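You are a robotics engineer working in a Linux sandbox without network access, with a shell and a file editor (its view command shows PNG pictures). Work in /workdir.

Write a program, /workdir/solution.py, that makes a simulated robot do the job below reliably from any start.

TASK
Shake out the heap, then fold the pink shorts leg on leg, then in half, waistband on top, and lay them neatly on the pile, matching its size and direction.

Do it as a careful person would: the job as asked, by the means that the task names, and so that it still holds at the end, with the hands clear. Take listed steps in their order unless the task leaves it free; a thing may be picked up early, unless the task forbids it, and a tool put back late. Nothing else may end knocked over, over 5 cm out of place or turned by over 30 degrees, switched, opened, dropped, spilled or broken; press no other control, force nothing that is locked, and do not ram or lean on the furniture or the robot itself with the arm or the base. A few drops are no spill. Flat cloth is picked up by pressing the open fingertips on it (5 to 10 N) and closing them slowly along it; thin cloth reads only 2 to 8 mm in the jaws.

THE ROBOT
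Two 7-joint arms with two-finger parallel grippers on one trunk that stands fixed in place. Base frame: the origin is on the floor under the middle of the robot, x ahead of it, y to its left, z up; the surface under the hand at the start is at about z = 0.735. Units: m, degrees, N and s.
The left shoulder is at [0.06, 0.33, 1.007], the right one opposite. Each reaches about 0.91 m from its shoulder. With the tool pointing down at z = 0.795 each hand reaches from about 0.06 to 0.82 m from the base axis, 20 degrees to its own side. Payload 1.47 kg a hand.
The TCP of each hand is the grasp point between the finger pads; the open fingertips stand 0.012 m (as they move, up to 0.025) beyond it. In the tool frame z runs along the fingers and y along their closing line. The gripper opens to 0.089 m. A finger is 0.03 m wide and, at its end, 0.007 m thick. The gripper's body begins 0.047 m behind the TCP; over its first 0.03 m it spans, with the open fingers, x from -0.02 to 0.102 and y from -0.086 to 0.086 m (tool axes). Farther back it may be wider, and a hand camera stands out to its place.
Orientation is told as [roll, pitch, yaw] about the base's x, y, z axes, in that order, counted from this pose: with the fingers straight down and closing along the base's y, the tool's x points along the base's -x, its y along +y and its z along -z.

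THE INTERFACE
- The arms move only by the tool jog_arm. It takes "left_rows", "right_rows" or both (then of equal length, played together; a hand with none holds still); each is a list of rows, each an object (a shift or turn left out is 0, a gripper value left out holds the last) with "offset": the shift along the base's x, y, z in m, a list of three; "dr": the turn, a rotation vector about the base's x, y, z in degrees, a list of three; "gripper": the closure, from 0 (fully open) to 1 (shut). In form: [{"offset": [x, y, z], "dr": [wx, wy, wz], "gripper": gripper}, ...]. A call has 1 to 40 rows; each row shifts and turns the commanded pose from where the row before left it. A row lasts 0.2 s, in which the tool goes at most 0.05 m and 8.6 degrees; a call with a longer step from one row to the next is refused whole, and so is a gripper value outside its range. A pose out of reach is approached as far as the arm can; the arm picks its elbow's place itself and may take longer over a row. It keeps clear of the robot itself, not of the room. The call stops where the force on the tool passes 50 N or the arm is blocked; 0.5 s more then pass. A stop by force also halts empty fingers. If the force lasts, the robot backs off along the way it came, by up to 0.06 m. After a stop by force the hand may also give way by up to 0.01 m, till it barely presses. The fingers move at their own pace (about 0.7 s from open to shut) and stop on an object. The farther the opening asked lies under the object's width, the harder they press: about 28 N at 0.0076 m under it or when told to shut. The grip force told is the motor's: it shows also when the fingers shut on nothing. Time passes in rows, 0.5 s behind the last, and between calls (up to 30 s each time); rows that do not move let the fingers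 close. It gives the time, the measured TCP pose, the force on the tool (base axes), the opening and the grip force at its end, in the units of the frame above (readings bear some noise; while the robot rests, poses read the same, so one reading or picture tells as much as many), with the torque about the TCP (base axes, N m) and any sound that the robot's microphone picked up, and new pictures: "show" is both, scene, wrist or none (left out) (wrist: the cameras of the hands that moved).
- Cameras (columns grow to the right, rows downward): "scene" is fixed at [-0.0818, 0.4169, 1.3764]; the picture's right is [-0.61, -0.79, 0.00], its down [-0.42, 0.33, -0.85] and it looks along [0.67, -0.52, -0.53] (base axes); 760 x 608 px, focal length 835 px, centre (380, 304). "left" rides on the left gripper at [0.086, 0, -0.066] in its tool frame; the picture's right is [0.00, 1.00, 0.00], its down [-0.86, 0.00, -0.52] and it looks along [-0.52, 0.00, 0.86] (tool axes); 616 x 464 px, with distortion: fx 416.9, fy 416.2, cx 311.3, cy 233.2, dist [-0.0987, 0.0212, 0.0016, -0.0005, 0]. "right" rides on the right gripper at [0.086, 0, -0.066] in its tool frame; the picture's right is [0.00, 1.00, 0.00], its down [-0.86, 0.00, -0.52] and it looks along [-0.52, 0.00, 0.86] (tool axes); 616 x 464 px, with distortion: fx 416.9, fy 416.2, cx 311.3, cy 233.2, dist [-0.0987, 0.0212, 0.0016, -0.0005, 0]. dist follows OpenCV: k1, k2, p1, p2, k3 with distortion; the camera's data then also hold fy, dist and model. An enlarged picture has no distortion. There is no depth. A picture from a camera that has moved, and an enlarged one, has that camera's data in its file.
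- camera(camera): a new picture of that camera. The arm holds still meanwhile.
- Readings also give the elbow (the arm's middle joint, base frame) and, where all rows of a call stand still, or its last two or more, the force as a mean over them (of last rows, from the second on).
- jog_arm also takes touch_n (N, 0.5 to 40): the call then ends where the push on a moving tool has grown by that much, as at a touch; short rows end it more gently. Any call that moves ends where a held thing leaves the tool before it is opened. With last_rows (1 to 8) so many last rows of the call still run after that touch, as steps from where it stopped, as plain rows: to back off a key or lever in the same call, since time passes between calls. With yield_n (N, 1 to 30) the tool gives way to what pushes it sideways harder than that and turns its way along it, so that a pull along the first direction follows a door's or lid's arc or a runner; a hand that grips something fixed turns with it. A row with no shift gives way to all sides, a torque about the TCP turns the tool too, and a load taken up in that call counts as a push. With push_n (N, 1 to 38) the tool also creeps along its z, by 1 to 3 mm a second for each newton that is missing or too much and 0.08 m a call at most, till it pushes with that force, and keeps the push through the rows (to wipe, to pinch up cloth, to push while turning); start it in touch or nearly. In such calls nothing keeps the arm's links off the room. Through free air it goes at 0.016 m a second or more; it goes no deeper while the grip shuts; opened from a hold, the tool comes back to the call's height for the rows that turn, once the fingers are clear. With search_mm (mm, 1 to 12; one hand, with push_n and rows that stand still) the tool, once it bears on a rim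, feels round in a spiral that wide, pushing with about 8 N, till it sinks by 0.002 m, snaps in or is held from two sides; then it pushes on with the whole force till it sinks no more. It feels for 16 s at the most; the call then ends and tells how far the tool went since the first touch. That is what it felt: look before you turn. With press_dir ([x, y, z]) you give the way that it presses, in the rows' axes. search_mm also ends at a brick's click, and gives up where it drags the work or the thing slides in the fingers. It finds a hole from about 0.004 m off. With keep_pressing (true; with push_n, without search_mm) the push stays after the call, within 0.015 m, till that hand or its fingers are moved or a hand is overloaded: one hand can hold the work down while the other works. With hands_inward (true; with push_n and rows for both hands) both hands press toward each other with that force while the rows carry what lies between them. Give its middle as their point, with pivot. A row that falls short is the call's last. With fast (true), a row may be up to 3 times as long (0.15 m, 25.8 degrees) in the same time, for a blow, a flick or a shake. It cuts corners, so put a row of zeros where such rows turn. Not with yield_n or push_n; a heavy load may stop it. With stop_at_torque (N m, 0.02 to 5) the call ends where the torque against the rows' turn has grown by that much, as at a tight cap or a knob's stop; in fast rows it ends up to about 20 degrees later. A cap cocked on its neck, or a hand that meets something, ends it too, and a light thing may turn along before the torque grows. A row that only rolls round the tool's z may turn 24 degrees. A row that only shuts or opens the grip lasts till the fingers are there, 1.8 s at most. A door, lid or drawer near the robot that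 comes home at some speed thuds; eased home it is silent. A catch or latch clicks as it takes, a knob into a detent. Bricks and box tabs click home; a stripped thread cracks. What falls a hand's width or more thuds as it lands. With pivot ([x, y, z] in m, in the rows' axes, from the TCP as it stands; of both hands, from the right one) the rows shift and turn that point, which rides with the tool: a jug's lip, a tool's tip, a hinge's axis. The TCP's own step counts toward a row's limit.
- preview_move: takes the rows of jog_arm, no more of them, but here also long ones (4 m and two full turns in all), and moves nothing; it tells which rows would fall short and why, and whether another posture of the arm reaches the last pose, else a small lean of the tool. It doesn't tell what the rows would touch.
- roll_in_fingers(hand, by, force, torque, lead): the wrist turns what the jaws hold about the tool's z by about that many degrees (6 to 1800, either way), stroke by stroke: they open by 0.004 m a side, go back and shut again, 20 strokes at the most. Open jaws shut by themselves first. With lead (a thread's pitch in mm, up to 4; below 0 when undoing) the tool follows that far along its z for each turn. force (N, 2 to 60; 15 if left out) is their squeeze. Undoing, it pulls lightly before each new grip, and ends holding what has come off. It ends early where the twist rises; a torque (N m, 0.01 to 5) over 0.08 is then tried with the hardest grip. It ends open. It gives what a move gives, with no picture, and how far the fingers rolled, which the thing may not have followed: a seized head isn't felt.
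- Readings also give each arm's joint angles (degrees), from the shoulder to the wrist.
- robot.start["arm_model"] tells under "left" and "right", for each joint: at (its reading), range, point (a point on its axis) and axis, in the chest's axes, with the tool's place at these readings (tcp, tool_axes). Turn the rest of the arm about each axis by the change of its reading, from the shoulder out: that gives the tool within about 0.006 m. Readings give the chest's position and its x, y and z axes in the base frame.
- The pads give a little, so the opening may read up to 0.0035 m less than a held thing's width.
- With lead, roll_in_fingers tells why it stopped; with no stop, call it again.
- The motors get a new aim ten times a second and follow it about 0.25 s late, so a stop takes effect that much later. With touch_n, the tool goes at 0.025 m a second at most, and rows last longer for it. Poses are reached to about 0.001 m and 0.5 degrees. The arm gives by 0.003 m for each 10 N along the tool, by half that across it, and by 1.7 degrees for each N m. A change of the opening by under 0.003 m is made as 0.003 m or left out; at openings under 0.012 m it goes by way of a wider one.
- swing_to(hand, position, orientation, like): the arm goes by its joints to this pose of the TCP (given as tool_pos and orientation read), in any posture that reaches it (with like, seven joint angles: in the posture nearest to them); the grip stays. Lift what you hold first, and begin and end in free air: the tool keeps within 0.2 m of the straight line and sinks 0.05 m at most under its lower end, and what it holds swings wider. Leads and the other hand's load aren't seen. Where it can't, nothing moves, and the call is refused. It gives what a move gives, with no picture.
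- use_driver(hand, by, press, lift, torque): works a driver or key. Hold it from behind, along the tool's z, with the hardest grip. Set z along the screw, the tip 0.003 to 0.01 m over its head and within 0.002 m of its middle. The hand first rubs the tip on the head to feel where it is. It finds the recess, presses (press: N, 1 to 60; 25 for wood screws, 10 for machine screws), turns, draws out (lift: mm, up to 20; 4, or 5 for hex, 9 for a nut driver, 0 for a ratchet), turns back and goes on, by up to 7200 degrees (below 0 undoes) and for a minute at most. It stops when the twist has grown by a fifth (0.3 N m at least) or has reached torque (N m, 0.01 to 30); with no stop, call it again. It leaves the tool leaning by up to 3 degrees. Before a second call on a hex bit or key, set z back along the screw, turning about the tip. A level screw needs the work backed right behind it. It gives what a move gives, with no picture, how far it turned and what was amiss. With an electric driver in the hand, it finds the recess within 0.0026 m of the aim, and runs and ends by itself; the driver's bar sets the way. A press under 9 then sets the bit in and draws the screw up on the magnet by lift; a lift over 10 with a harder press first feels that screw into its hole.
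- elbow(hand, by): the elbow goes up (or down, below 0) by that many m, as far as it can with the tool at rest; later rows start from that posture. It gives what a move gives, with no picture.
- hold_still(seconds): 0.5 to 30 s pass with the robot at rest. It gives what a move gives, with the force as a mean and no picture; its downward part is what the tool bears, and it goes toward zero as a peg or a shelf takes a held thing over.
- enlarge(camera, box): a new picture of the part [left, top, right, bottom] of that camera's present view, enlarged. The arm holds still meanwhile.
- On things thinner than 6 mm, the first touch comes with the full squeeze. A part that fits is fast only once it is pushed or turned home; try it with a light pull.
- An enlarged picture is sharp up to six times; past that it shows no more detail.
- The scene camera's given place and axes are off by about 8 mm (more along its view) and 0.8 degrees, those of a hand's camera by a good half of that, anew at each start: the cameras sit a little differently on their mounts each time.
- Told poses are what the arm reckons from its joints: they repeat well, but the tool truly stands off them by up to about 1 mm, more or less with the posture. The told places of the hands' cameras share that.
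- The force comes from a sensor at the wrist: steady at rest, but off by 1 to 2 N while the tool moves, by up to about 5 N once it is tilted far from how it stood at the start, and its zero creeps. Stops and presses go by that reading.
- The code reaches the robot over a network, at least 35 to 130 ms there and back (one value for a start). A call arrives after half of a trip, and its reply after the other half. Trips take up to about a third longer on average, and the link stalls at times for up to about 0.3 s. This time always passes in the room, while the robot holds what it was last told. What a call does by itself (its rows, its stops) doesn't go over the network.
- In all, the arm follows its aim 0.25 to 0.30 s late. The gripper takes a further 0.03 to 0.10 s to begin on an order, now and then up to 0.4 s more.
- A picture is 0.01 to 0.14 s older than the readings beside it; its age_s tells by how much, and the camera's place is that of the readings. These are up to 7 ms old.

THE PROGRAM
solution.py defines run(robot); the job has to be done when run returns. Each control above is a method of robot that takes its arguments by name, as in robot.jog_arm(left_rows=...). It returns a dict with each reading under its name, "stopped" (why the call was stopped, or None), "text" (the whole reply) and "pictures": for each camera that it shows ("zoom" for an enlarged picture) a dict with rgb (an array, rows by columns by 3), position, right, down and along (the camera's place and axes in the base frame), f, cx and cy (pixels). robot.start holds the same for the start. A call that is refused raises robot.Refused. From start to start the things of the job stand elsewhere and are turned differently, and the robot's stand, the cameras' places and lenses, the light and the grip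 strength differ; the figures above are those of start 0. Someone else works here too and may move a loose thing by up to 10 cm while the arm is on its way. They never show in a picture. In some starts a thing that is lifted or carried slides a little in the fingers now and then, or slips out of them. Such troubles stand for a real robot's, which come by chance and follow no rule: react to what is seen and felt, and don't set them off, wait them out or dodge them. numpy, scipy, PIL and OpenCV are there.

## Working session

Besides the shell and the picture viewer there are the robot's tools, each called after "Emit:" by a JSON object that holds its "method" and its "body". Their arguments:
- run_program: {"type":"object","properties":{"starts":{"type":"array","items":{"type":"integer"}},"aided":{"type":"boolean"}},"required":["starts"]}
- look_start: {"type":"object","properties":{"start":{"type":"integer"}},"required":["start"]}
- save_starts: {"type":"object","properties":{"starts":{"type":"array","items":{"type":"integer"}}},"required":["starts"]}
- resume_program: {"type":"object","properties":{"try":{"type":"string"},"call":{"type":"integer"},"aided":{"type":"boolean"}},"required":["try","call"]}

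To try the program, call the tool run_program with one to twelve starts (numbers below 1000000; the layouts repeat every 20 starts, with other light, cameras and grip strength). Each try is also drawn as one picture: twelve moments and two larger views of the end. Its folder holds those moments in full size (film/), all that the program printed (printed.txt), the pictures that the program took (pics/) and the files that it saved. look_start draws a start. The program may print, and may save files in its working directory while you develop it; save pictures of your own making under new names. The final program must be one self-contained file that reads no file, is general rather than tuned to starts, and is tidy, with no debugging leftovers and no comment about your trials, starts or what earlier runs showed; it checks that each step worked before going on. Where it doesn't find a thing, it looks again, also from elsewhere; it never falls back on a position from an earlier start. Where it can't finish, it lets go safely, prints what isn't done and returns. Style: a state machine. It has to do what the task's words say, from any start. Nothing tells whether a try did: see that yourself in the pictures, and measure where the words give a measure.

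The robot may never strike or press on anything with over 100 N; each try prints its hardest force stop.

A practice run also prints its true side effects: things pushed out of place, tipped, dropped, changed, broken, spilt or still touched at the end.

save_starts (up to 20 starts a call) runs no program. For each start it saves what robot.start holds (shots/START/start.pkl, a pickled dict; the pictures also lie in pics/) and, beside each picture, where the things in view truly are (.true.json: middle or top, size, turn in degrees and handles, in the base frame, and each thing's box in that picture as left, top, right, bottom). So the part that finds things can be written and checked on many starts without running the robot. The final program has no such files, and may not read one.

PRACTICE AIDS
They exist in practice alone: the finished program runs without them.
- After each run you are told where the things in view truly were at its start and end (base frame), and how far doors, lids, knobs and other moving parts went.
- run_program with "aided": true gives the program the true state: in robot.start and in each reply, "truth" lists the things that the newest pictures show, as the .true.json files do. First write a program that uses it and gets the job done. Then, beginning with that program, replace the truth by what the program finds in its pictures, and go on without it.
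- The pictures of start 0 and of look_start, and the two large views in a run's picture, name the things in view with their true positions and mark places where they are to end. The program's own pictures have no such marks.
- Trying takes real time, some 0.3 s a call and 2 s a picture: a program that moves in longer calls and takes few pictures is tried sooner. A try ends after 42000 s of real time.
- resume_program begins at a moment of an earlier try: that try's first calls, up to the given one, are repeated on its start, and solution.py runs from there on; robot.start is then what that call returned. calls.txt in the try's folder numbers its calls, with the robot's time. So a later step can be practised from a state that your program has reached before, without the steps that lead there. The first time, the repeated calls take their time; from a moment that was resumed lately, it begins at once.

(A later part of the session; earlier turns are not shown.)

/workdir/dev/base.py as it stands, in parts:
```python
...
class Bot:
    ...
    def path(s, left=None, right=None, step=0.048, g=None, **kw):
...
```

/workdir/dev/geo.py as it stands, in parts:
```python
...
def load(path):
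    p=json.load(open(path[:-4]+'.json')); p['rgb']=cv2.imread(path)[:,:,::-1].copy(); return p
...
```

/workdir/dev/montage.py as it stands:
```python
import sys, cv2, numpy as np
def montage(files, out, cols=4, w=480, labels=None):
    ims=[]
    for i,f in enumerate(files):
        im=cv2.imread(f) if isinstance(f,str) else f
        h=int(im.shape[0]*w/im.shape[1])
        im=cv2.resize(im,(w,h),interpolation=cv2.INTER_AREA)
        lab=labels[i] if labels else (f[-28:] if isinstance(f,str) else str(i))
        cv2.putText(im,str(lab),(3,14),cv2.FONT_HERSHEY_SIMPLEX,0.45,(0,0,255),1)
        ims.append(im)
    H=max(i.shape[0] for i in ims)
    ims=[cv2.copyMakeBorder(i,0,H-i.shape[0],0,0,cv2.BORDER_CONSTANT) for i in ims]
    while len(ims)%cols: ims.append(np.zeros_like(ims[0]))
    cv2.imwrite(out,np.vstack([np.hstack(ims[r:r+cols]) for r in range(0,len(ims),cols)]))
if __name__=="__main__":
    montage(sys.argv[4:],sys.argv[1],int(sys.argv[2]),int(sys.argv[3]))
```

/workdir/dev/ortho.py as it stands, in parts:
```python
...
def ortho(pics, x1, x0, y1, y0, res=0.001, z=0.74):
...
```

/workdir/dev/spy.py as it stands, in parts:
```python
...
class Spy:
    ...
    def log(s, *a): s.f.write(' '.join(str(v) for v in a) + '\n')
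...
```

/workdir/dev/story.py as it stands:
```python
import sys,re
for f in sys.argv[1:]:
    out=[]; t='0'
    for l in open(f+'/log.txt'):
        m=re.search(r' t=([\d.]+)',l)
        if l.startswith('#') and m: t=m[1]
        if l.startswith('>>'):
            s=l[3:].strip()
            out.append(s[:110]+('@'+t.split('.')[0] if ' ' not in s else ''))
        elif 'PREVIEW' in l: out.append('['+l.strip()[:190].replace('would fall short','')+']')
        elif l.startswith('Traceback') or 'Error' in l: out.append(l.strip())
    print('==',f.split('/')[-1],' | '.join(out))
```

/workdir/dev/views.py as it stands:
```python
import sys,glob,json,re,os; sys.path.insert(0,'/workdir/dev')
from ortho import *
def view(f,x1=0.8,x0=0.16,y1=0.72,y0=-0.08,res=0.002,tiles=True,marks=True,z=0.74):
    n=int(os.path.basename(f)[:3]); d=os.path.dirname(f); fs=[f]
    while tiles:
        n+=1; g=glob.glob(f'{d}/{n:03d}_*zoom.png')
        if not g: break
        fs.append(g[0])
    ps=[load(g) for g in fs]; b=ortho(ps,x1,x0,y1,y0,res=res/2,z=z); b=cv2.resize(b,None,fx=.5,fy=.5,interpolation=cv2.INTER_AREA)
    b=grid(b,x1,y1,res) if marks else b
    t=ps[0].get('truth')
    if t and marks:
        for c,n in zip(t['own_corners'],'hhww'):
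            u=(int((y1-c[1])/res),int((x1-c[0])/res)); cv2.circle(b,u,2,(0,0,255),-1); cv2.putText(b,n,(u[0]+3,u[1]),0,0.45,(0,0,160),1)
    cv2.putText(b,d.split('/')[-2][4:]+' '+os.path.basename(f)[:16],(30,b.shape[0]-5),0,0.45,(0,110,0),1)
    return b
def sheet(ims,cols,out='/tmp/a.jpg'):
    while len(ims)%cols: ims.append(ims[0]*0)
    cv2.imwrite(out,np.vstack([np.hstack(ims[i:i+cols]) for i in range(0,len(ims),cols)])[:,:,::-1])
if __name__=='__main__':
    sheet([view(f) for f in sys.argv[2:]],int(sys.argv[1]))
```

```bash
cd /workdir && python3 dev/story.py runs/010_start* && ls runs/010_start5/my | grep png | tr '\n' ' '
```

```text
== 010_start0 begin@0 | pick@4 | pick_tip@29 | take_other@47 | spread@54 | width long 0.594 | inspect@71 | open 0.63 band 0.338 True True | take_waist@83 | spread@90 | width waist 0.338 | inspect@111 | open 0.75 band 0.358 False True | pick@114 | pick_tip@143 | take_other@161 | spread@168 | width long 0.687 | inspect@187 | open 0.71 band 0.318 True True | take_waist@198 | spread@204 | width waist 0.336 | inspect@225 | open 0.92 band 0.365 True True | fold_legs@227 | SETBACK empty pinch
== 010_start1 begin@0 | pick@3 | pick_tip@31 | take_other@49 | spread@56 | width long 0.669 | inspect@73 | open 0.71 band 0.29 True True | take_waist@81 | spread@86 | width waist 0.31 | inspect@105 | open 0.91 band 0.34 True True | fold_legs@108 | SETBACK empty pinch
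== 010_start10 begin@0 | pick@4 | pick_tip@30 | take_other@47 | spread@52 | width long 0.644 | inspect@70 | open 0.65 band 0.295 True True | take_waist@79 | spread@84 | width waist 0.339 | inspect@105 | open 0.93 band 0.355 True True | fold_legs@107 | SETBACK empty pinch
== 010_start11 begin@0 | pick@4 | pick_tip@26 | take_other@44 | spread@50 | width long 0.586 | inspect@66 | open 0.63 band 0.308 True True | take_waist@76 | spread@82 | width waist 0.343 | inspect@104 | open 0.95 band 0.373 True True | fold_legs@107 | SETBACK empty pinch
== 010_start12 begin@0 | pick@4 | pick_tip@32 | take_other@50 | spread@56 | width long 0.619 | inspect@71 | open 0.41 band 0.278 True True | take_waist@81 | [#60 PREVIEW take_waist.pinch left hand : row 5 (row 5: the arm would meet the other arm; short by 0.062 m and 6.0 degrees; another posture of the arm reaches the last pose)|r] | SETBACK a pose would be out of reach | inspect@86 | open 0.41 band 0.303 True True | take_waist@87 | [#70 PREVIEW take_waist.pinch left hand : row 5 (row 5: the arm would meet the other arm; short by 0.063 m and 6.0 degrees; another posture of the arm reaches the last pose)|r] | SETBACK a pose would be out of reach | inspect@93 | open 0.41 band 0.303 True True | take_waist@95 | [#80 PREVIEW take_waist.pinch left hand : row 4, 5, 6 (row 4: the arm would meet the other arm; short by 0.033 m and 3.0 degrees; another posture of the arm reaches the last p] | SETBACK a pose would be out of reach | inspect@101 | open 0.41 band 0.303 True True | take_waist@103 | [#90 PREVIEW take_waist.pinch left hand : row 4, 5 (row 4: the arm would meet the other arm; short by 0.031 m and 3.0 degrees; another posture of the arm reaches the last pose] | SETBACK a pose would be out of reach | inspect@109 | open 0.41 band 0.303 True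 True | take_waist@110 | [#100 PREVIEW take_waist.pinch left hand : row 5 (row 5: the arm would meet the other arm; short by 0.066 m and 6.0 degrees; another posture of the arm reaches the last pose)|] | SETBACK a pose would be out of reach
== 010_start14 begin@0 | pick@4 | pick_tip@29 | take_other@46 | spread@51 | width long 0.512 | inspect@66 | open 0.36 band 0.227 True False | take_apex@69 | spread@74 | width long 0.216 | inspect@90 | open 0.58 band 0.274 False True | take_apex@92 | spread@99 | width long 0.452 | inspect@115 | open 0.45 band 0.268 False True | take_apex@117 | spread@123 | width long 0.497 | inspect@140 | open 0.44 band 0.358 True True | take_waist@150 | SETBACK empty pinch | inspect@163 | open 0.45 band 0.358 True True | take_waist@165 | SETBACK empty pinch | inspect@178 | open 0.45 band 0.352 True True | take_waist@180 | SETBACK empty pinch | inspect@193 | open 0.45 band 0.35 True True | take_waist@194 | SETBACK empty pinch | inspect@207 | open 0.45 band 0.348 True True | take_waist@210 | SETBACK empty pinch
== 010_start15 begin@0 | pick@4 | pick_tip@28 | take_other@47 | spread@52 | width long 0.671 | inspect@71 | open 0.68 band 0.34 True True | take_waist@82 | SETBACK empty pinch | inspect@95 | open 0.65 band 0.332 True True | take_waist@97 | spread@103 | width waist 0.352 | inspect@124 | open 0.67 band 0.343 False True | pick@127 | pick_tip@156 | SETBACK empty pinch | pick@168 | pick_tip@191 | SETBACK empty pinch | pick@203 | pick_tip@232 | take_other@250 | spread@256 | width long 0.55
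== 010_start2 begin@0 | pick@4 | pick_tip@28 | take_other@46 | spread@53 | width long 0.642 | inspect@71 | open 0.49 band 0.374 True True | take_waist@82 | spread@89 | width waist 0.469 | inspect@113 | open 0.54 band 0.368 True True | take_waist@115 | SETBACK empty pinch | inspect@129 | open 0.54 band 0.366 True True | take_waist@130 | SETBACK empty pinch | inspect@144 | open 0.54 band 0.364 True True | take_waist@146 | SETBACK empty pinch | inspect@159 | open 0.54 band 0.36 True True | take_waist@161 | SETBACK empty pinch | inspect@176 | open 0.53 band 0.359 True True | take_waist@178 | SETBACK empty pinch
== 010_start3 begin@0 | pick@3 | pick_tip@30 | take_other@48 | spread@54 | width long 0.598 | inspect@70 | open 0.4 band 0.262 True True | take_waist@79 | spread@84 | width waist 0.35 | inspect@104 | open 0.89 band 0.35 True True | fold_legs@107 | SETBACK empty pinch
== 010_start4 begin@0 | pick@4 | pick_tip@29 | SETBACK empty pinch | pick@41 | pick_tip@64 | take_other@82 | spread@89 | width long 0.645 | inspect@106 | open 0.64 band 0.329 True True | take_waist@116 | spread@121 | width waist 0.319 | inspect@139 | open 0.92 band 0.36 True True | fold_legs@142 | SETBACK empty pinch
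== 010_start5 begin@0 | pick@6 | pick_tip@29 | take_other@46 | spread@53 | width long 0.67 | inspect@70 | open 0.66 band 0.358 True True | take_waist@79 | spread@84 | width waist 0.335 | inspect@105 | open 0.93 band 0.359 True True | fold_legs@107 | SETBACK empty pinch
== 010_start7 begin@0 | pick@4 | pick_tip@31 | take_other@48 | spread@54 | width long 0.542 | inspect@72 | open 0.59 band 0.373 True True | take_waist@81 | spread@87 | width waist 0.348 | inspect@107 | open 0.94 band 0.364 True True | fold_legs@110 | SETBACK empty pinch
002_begin_left.png 002_begin_right.png 006_pick.survey_left.png 009_pick.pinch_left.png 018_pick.release_left.png 020_pick_tip.survey_left.png 023_pick_tip.pinch_left.png 031_take_other.survey_right.png 032_take_other.survey_zoom.png 035_take_other.pinch_right.png 041_spread.carry_scene.png 046_spread.release_left.png 048_inspect.survey_left.png 049_inspect.survey_zoom.png 050_inspect.survey_zoom.png 051_inspect.survey_zoom.png 052_inspect.survey_zoom.png 055_inspect.release_right.png 059_inspect.survey_left.png 060_inspect.survey_zoom.png 061_inspect.survey_zoom.png 062_inspect.survey_zoom.png 063_inspect.survey_zoom.png 066_take_waist.pinch_left.png 066_take_waist.pinch_right.png 072_spread.carry_scene.png 077_spread.release_left.png 077_spread.release_right.png 081_inspect.survey_left.png 082_inspect.survey_zoom.png 083_inspect.survey_zoom.png 084_inspect.survey_zoom.png 085_inspect.survey_zoom.png 088_fold_legs.pinch_left.png 088_fold_legs.pinch_right.png 093_fold_legs.release_left.png 093_fold_legs.release_right.png 097_fold_legs.survey_left.png 098_fold_legs.survey_zoom.png 099_fold_legs.survey_zoom.png 100_fold_legs.survey_zoom.png 101_fold_legs.survey_zoom.png 104_fold_legs.pinch_left.png 106_fold_legs.arc_left.png 109_fold_legs.release_left.png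 111_fold_legs.survey_left.png 112_fold_legs.survey_zoom.png 113_fold_legs.survey_zoom.png 116_fold_legs.pinch_left.png 116_fold_legs.pinch_right.png 123_survey_left.png 124_survey_zoom.png 125_survey_zoom.png 126_survey_zoom.png 127_survey_zoom.png 
```

```bash
cd /workdir && for s in 0 1 3 4 5 7 10 11; do ls runs/010_start$s/my/*inspect.survey_left.png | tail -1; done > /tmp/l.txt; cat /tmp/l.txt; python3 dev/views.py 4 $(cat /tmp/l.txt)
```

```text
runs/010_start0/my/164_inspect.survey_left.png
runs/010_start1/my/081_inspect.survey_left.png
runs/010_start3/my/077_inspect.survey_left.png
runs/010_start4/my/105_inspect.survey_left.png
runs/010_start5/my/081_inspect.survey_left.png
runs/010_start7/my/081_inspect.survey_left.png
runs/010_start10/my/081_inspect.survey_left.png
runs/010_start11/my/081_inspect.survey_left.png
```

View /tmp/a.jpg

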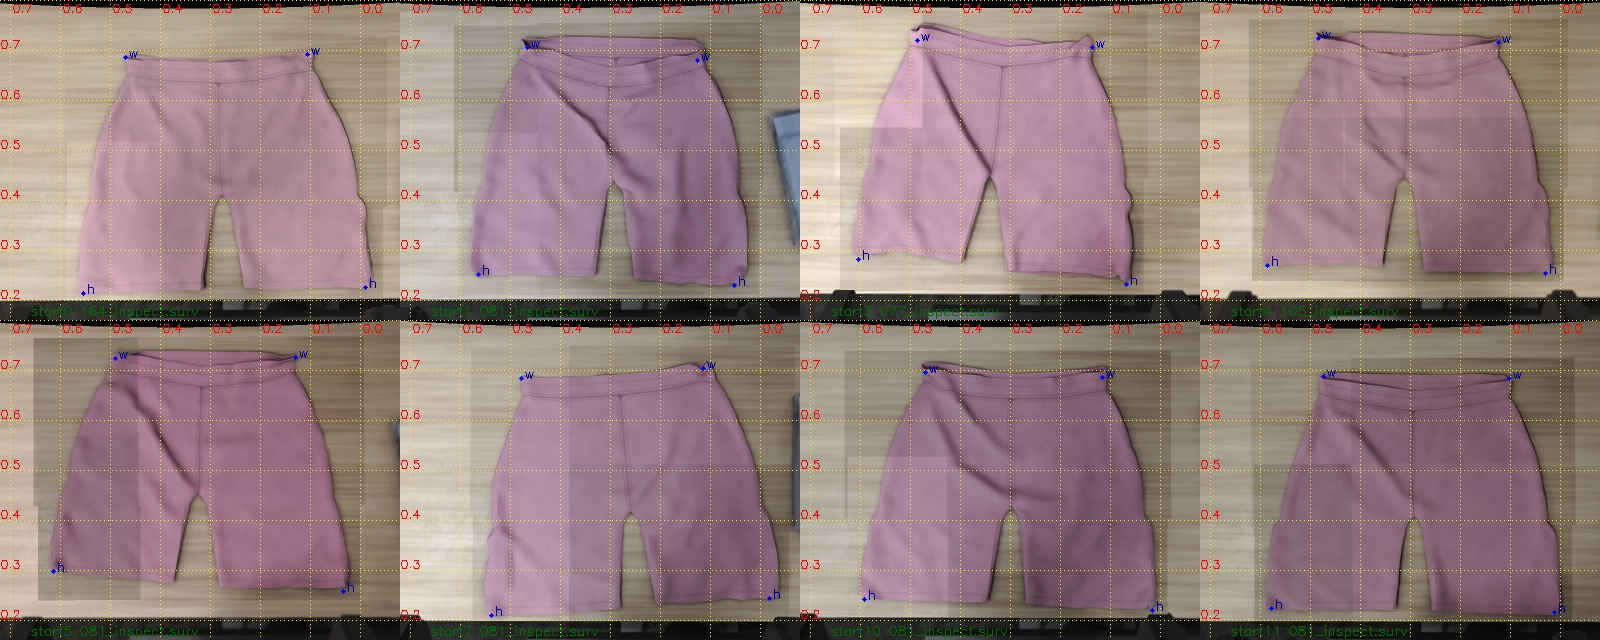

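```bash
cd /workdir && python3 dev/views.py 4 runs/010_start5/my/097_*.png runs/010_start5/my/111_*.png runs/010_start5/my/123_*.png $(ls runs/010_start11/my/*fold_legs.survey_left.png) $(ls runs/010_start7/my/*fold_legs.survey_left.png) $(ls runs/010_start10/my/*fold_legs.survey_left.png | tail -1) && python3 dev/montage.py /tmp/b.jpg 3 530 runs/010_start{0,1,2,3,4,5}/my/002_begin_right.png
```

```text
(no output)
```

View /tmp/a.jpg

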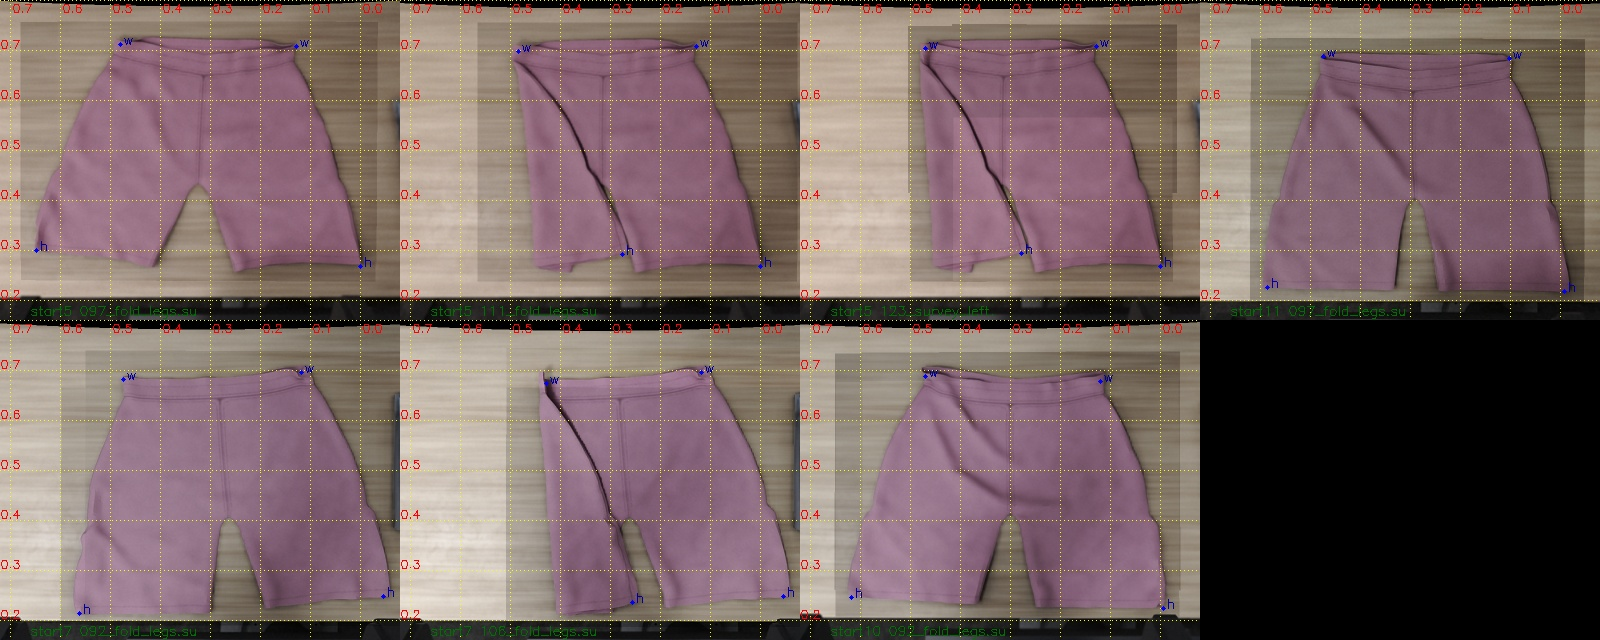

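View /tmp/b.jpg

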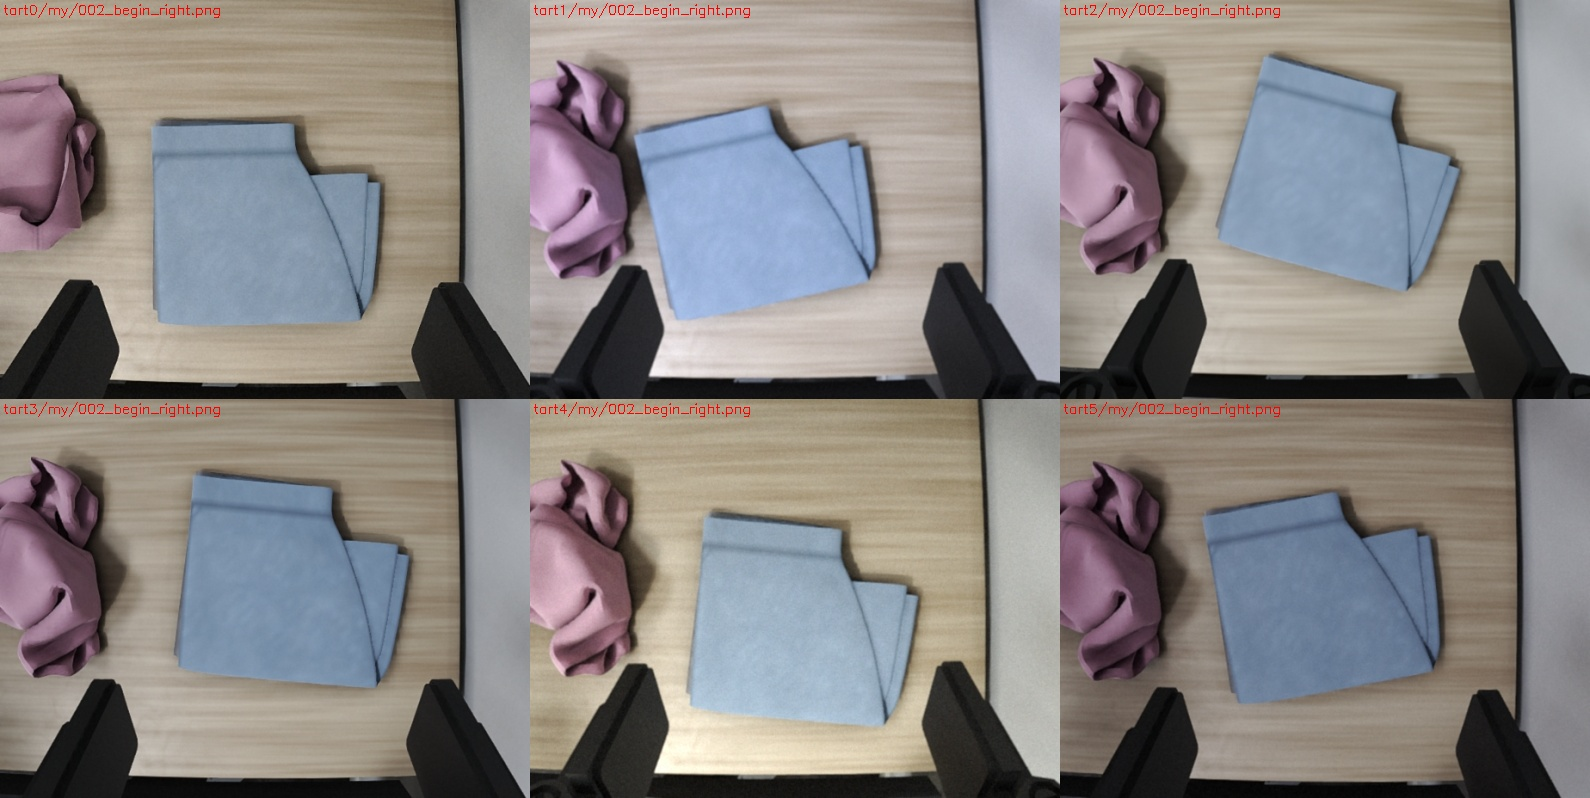

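```bash
cd /workdir && for s in 0 1 2 3 4 5 7 10 11 12 14 15; do ls runs/010_start$s/my/*inspect.survey_left.png | head -1; done > /tmp/l.txt; python3 dev/views.py 4 $(cat /tmp/l.txt); ls runs/0{05,06,10}*/my/*.png | grep -c zoom;  ls runs/006_start0/my | grep png | tr '\n' ' '
```

```text
284
002_heap_left.png 003_tile_left.png 006_lift_scene.png 007_hang_right.png 010_state_left.png 011_tile_left.png 012_tile_left.png 013_tile_left.png 014_tile_left.png 017_lift_scene.png 018_hang_right.png 021_held_right.png 022_tile_right.png 023_tile_right.png 026_check_right.png 029_shake_scene.png 033_flat1_left.png 034_tile_left.png 035_tile_left.png 036_tile_left.png 037_tile_left.png 042_shake_scene.png 046_flat2_left.png 047_tile_left.png 048_tile_left.png 049_tile_left.png 050_tile_left.png 
```

View /tmp/a.jpg

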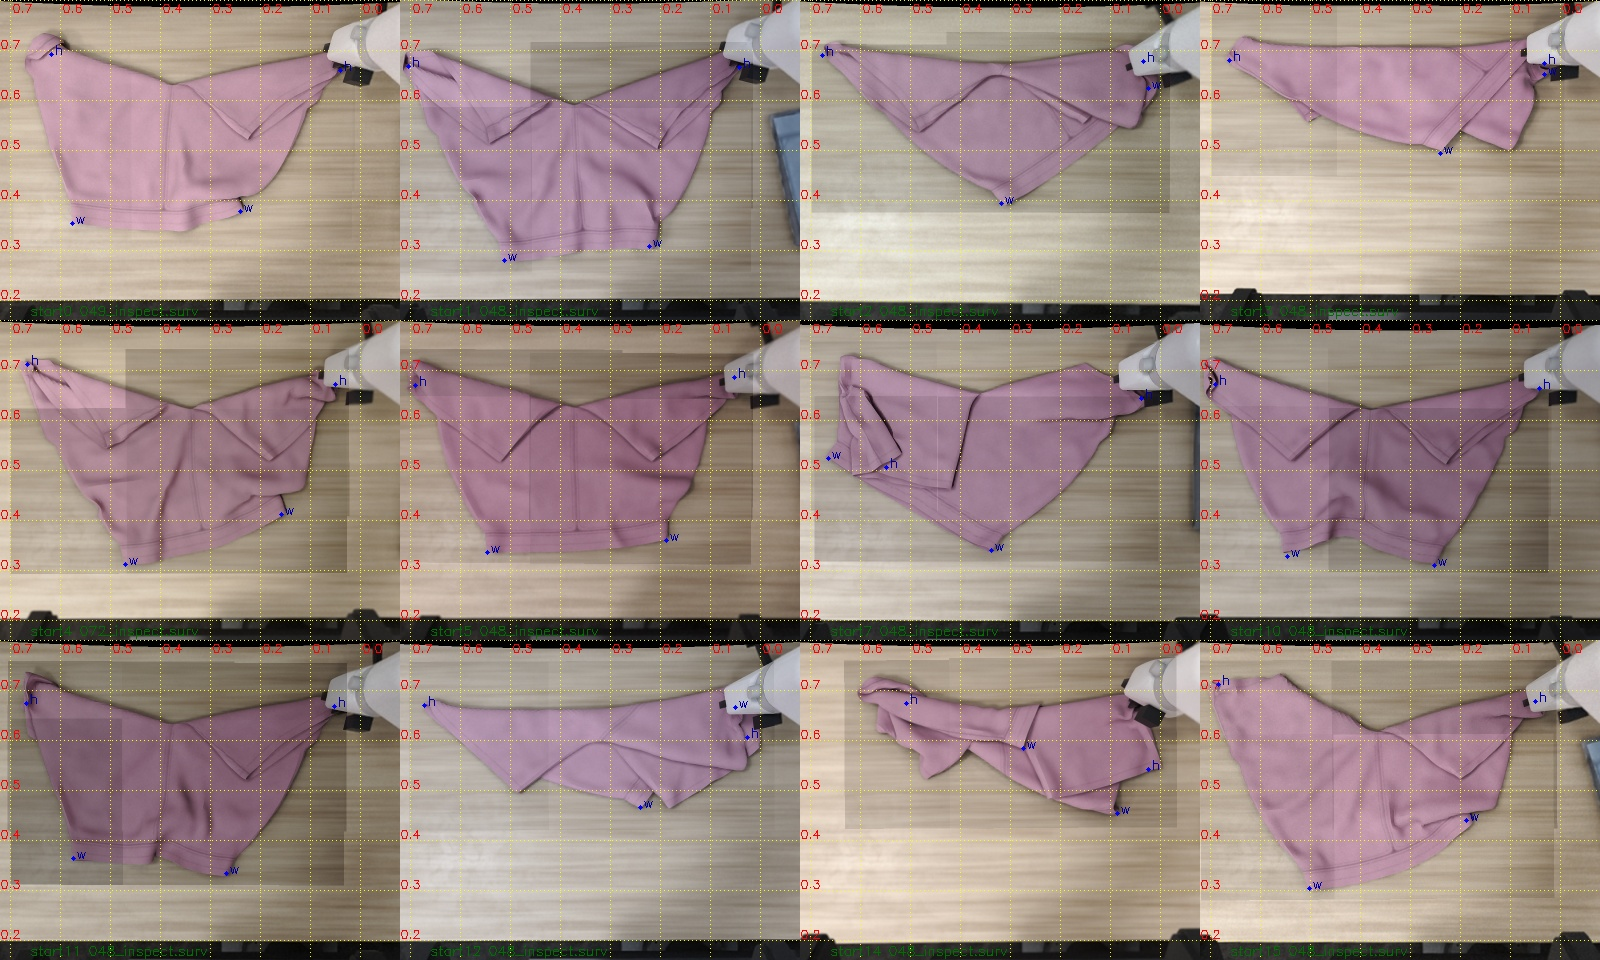

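```bash
cd /workdir && cat > /tmp/v.py <<'E'
import sys; sys.path.insert(0,'/workdir/dev')
from views import *
ims=[]
for f,x0,y0 in [('runs/010_start11/my/048_inspect.survey_left.png',0.3,0.2),('runs/010_start3/my/048_inspect.survey_left.png',0.45,0.0),('runs/010_start12/my/048_inspect.survey_left.png',0.43,0.0),('runs/010_start1/my/048_inspect.survey_left.png',0.26,0.18)]:
    b=view(f,x0+0.28,x0,y0+0.45,y0,res=0.0006,marks=False)
    ims.append(b[:466,:750])
sheet(ims,2)
E
python3 /tmp/v.py
```

```text
(no output)
```

View /tmp/a.jpg

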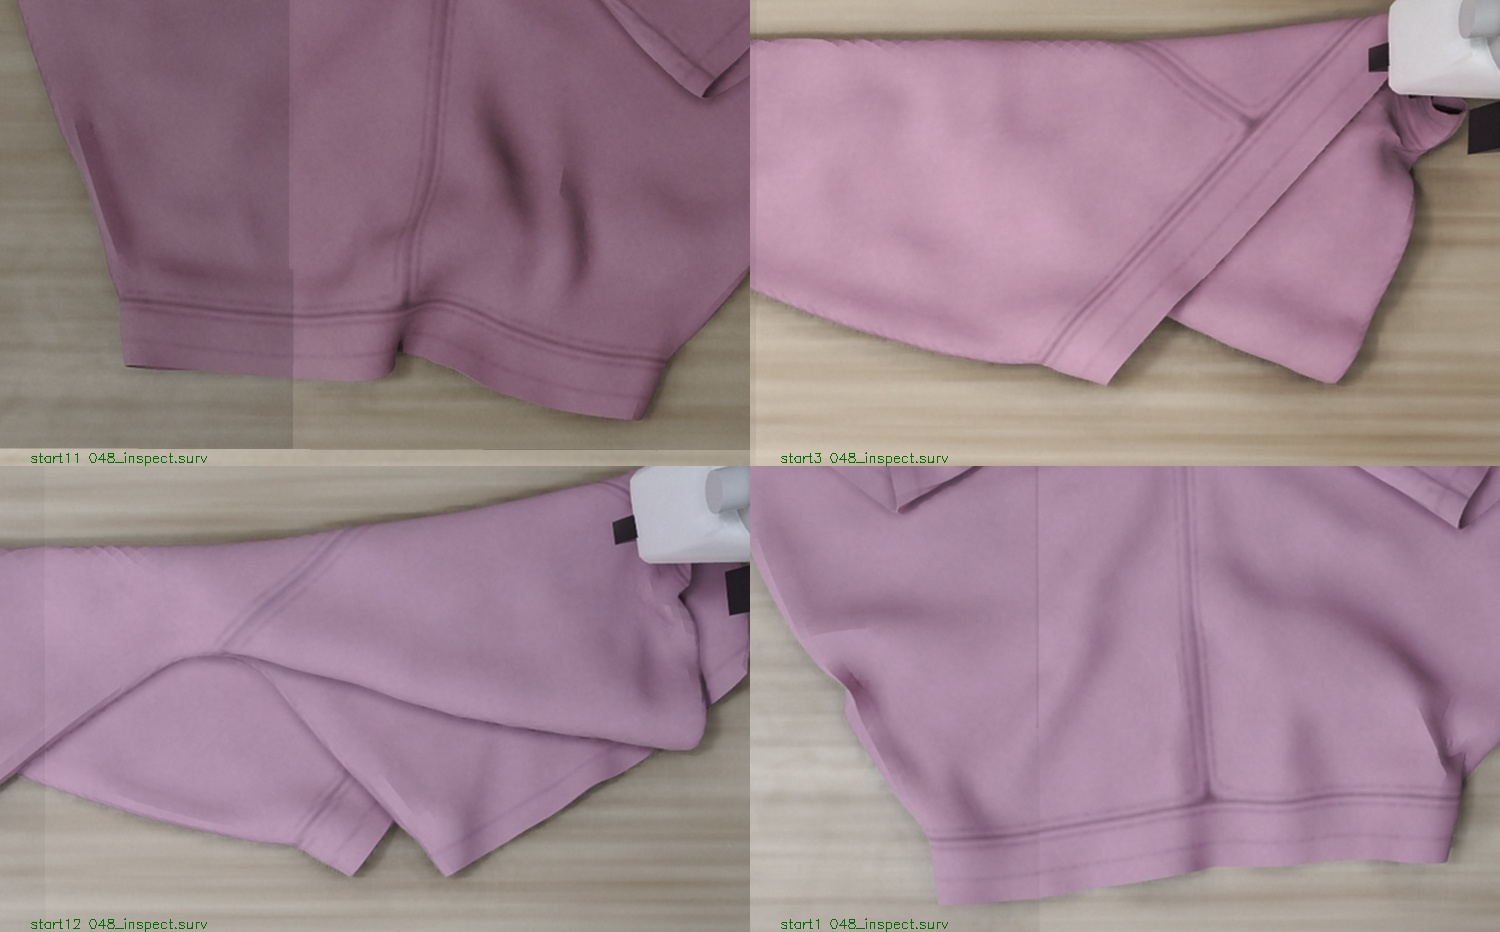

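```bash
cd /workdir && for d in runs/010_start*; do echo $d $(grep -c '^    pile' $d/log.txt) $(grep '^    pile' $d/log.txt | sed -n '1p;$p'); done; cat runs/010_start5/my/081*.json | head -c 1500; echo; cat runs/010_start5/my/082*.json | head -c 600; echo; cat dev/geo.py; ls runs/010_start5; cat runs/010_start5/printed.txt | head
```

```text
runs/010_start0 1 pile [0.432, -0.254, 0.759] -88.0 pile [0.432, -0.254, 0.759] -88.0
runs/010_start1 1 pile [0.455, -0.206, 0.759] -77.0 pile [0.455, -0.206, 0.759] -77.0
runs/010_start10 1 pile [0.518, -0.271, 0.759] -81.0 pile [0.518, -0.271, 0.759] -81.0
runs/010_start11 1 pile [0.466, -0.314, 0.759] -87.0 pile [0.466, -0.314, 0.759] -87.0
runs/010_start12 1 pile [0.458, -0.308, 0.759] -82.0 pile [0.458, -0.308, 0.759] -82.0
runs/010_start14 1 pile [0.478, -0.278, 0.759] -97.0 pile [0.478, -0.278, 0.759] -97.0
runs/010_start15 1 pile [0.505, -0.232, 0.759] -72.0 pile [0.505, -0.232, 0.759] -72.0
runs/010_start2 1 pile [0.492, -0.277, 0.759] -104.0 pile [0.492, -0.277, 0.759] -104.0
runs/010_start3 1 pile [0.485, -0.289, 0.759] -95.0 pile [0.485, -0.289, 0.759] -95.0
runs/010_start4 1 pile [0.426, -0.263, 0.759] -95.0 pile [0.426, -0.263, 0.759] -95.0
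runs/010_start5 1 pile [0.48, -0.252, 0.759] -79.0 pile [0.48, -0.252, 0.759] -79.0
runs/010_start7 1 pile [0.504, -0.226, 0.759] -89.0 pile [0.504, -0.226, 0.759] -89.0
{"position": [0.3547, 0.3301, 1.4853], "right": [0.0031, -1.0, 0.0042], "down": [-1.0, -0.0031, -0.0012], "along": [0.0012, -0.0042, -1.0], "f": 416.9, "cx": 311.3, "cy": 233.2, "fy": 416.2, "dist": [-0.0987, 0.0212, 0.0016, -0.0005, 0.0], "model": "radial", "age_s": 0.084, "truth": {"name": "pink pyjama shorts", "centre": [0.502, 0.32, 0.74], "corners": [[0.259, 0.031, 0.737], [0.726, 0.129, 0.751], [0.725, 0.496, 0.754], [0.297, 0.625, 0.738]], "top_z": 0.769, "own_corners": [[0.298, 0.613, 0.744], [0.258, 0.032, 0.75], [0.726, 0.129, 0.751], [0.723, 0.488, 0.761]], "lies_open": 0.93, "neck": [0.735, 0.319, 0.745]}, "pile": {"name": "folded shorts", "centre": [0.48, -0.252, 0.759], "size": [0.317, 0.278, 0.016], "yaw": -79.0, "tilt": 0, "foot_top_z": [0.751, 0.767]}, "hands": {"left": [0.3152, 0.3303, 1.3841, 0.2, 31.2, -179.7, 0.0883], "right": [0.4204, -0.1404, 1.0507, 0.1, -0.1, -179.9, 0.04]}}
{"position": [0.3552, 0.3303, 1.4849], "right": [0.0025, -1.0, 0.0046], "down": [-1.0, -0.0025, 0.0002], "along": [-0.0002, -0.0047, -1.0], "f": 1014.2, "cx": 445.9, "cy": 560.2, "age_s": 0.084, "truth": {"name": "pink pyjama shorts", "centre": [0.502, 0.32, 0.74], "corners": [[0.259, 0.031, 0.737], [0.726, 0.129, 0.751], [0.725, 0.496, 0.754], [0.297, 0.625, 0.738]], "top_z": 0.769, "own_corners": [[0.298, 0.613, 0.744], [0.258, 0.032, 0.75], [0.726, 0.129, 0.751], [0.723, 0.488, 0.761]], "lies_open": 0.93, "neck": [0.735, 0.319, 0.745]}, "pile": {"name": "folded shorts", "centre": [0.48, -0.
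import json, numpy as np, cv2
def load(path):
    p=json.load(open(path[:-4]+'.json')); p['rgb']=cv2.imread(path)[:,:,::-1].copy(); return p
def K(p): return np.array([[p['f'],0,p['cx']],[0,p.get('fy',p['f']),p['cy']],[0,0,1.]])
def RC(p): return np.column_stack([p['right'],p['down'],p['along']])
def rays(p,uv):
    uv=np.array(uv,float).reshape(-1,1,2)
    n=cv2.undistortPoints(uv,K(p),np.array(p.get('dist',[0]*5),float)).reshape(-1,2)
    return np.c_[n,np.ones(len(n))]@RC(p).T
def hit(p,uv,axis,val):
    d=rays(p,uv); o=np.array(p['position']); return o+d*((val-o[axis])/d[:,axis])[:,None]
def proj(p,X):
    c=(np.array(X,float).reshape(-1,3)-p['position'])@RC(p)
    return cv2.projectPoints(c,np.zeros(3),np.zeros(3),K(p),np.array(p.get('dist',[0]*5),float))[0].reshape(-1,2)
calls.txt
film
film.png
log.txt
my
pics
printed.txt
solution.py
```

```bash
cd /workdir && cat > /tmp/p.py <<'E'
import sys; sys.path.insert(0,'/workdir/dev')
from views import *
def tiles(f):
    n=int(os.path.basename(f)[:3]); d=os.path.dirname(f); fs=[f]
    while True:
        n+=1; g=glob.glob(f'{d}/{n:03d}_*zoom.png')
        if not g: break
        fs.append(g[0])
    return [load(g) for g in fs]
im=np.full((900,1400,3),255,np.uint8)
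k=0
for s,n in [(0,48),(5,48),(1,48),(11,48),(10,48),(15,48),(7,81),(0,164),(4,72)]:
    ps=tiles(f'runs/010_start{s}/my/{n:03d}_inspect.survey_left.png'); c=np.array(ps[0]['truth']['own_corners'])[:,:2]
    b=ortho(ps,0.8,0.16,0.8,-0.1,res=0.0005); g=np.log(b.astype(np.float32).sum(2)+1)
    e=(c[3]-c[2]); L=np.linalg.norm(e); e/=L; nn=np.array([-e[1],e[0]]); nn*=np.sign(nn@(c[0]-c[2]))
    P=[]
    for t in np.r_[0.04:0.13:0.01]:
        best=None
        for a in np.radians(np.arange(-20,21,2)):
            e2=e*np.cos(a)+nn*np.sin(a); n2=nn*np.cos(a)-e*np.sin(a)
            X=c[2]+e*t+e2*np.r_[-0.01:0.01:0.0005][:,None,None]+n2*np.r_[-0.04:0.12:0.0005][None,:,None]
            pr=cv2.remap(g,((0.8-X[...,1])/0.0005).astype('f'),((0.8-X[...,0])/0.0005).astype('f'),1).mean(0)
            d=np.r_[[0]*5,pr[:-10]+pr[10:]-2*pr[5:-5],[0]*5]; i=130+np.argmax(d[130:210])
            if best is None or d[i]>best[0]: best=(d[i],pr[i-110:i+40])
        P.append(best[1]-np.median(best[1][30:]))
    p=np.median(P,0)
    cv2.polylines(im,[np.c_[np.arange(150)*9,60+k*90-p*400].astype(np.int32)],False,(0,0,0),1); k+=1
for x in range(0,150,10): cv2.line(im,(x*9,0),(x*9,900),(255,200,200)); cv2.putText(im,str((x-110)//2),(x*9,12),0,.4,(0,0,255))
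cv2.imwrite('/tmp/a.jpg',im)
E
python3 /tmp/p.py
```

```text
Traceback (most recent call last):
  File "/tmp/p.py", line 13, in <module>
    ps=tiles(f'runs/010_start{s}/my/{n:03d}_inspect.survey_left.png'); c=np.array(ps[0]['truth']['own_corners'])[:,:2]
  File "/tmp/p.py", line 9, in tiles
    return [load(g) for g in fs]
            ~~~~^^^
  File "/workdir/dev/geo.py", line 3, in load
    p=json.load(open(path[:-4]+'.json')); p['rgb']=cv2.imread(path)[:,:,::-1].copy(); return p
                ~~~~^^^^^^^^^^^^^^^^^^^
FileNotFoundError: [Errno 2] No such file or directory: 'runs/010_start0/my/048_inspect.survey_left.json'
```

View /tmp/a.jpg

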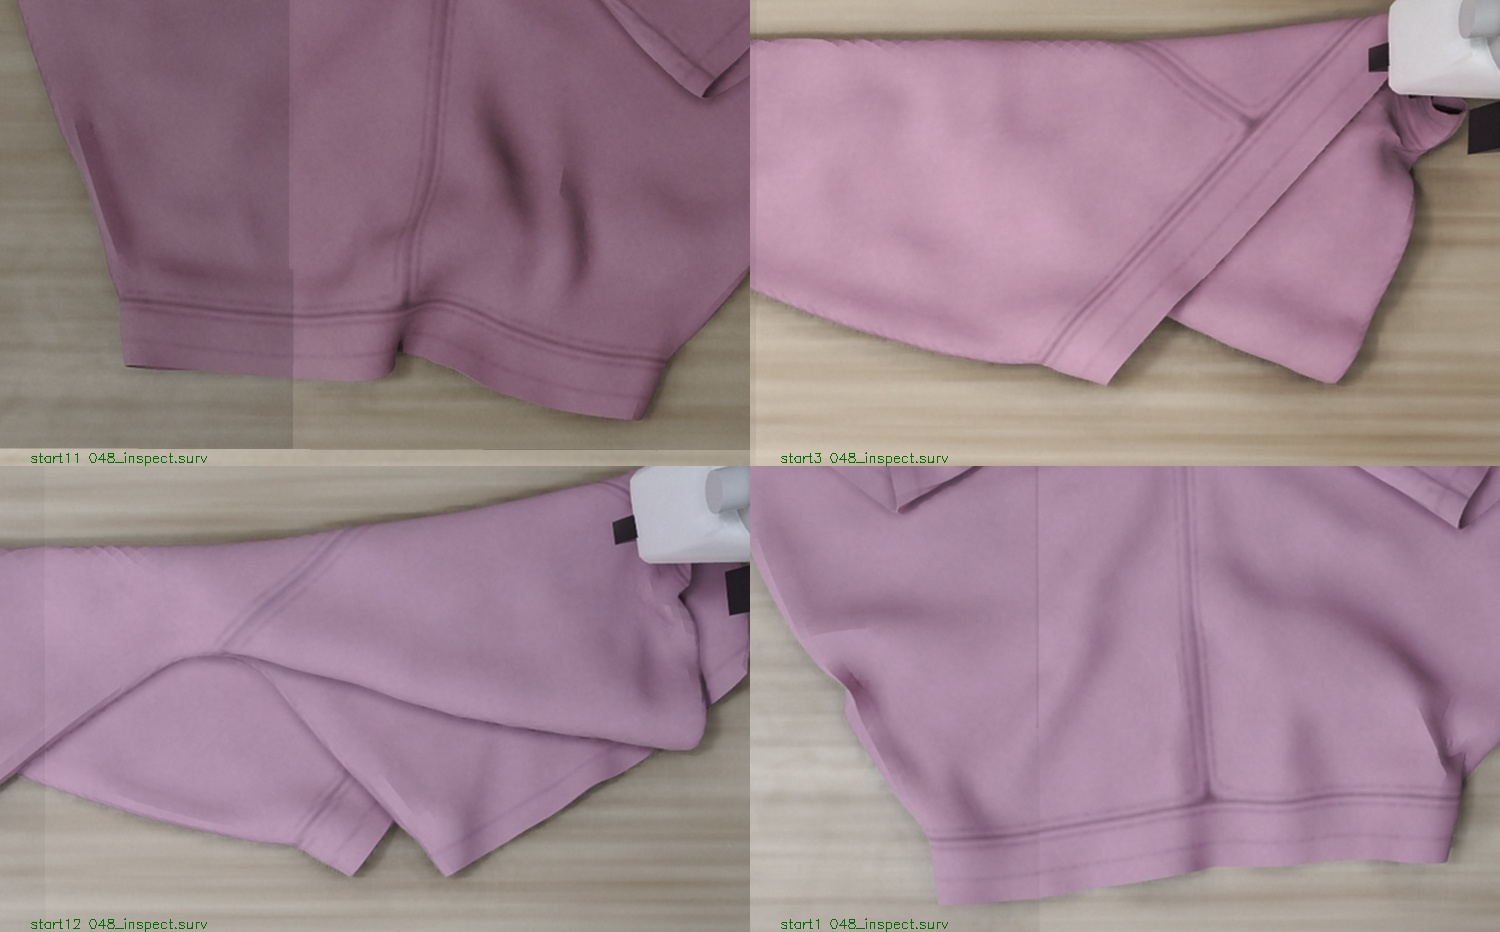

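```bash
cd /workdir && sed -i 's/(0,48)/(0,49)/' /tmp/p.py && python3 /tmp/p.py
```

```text
(no output)
```

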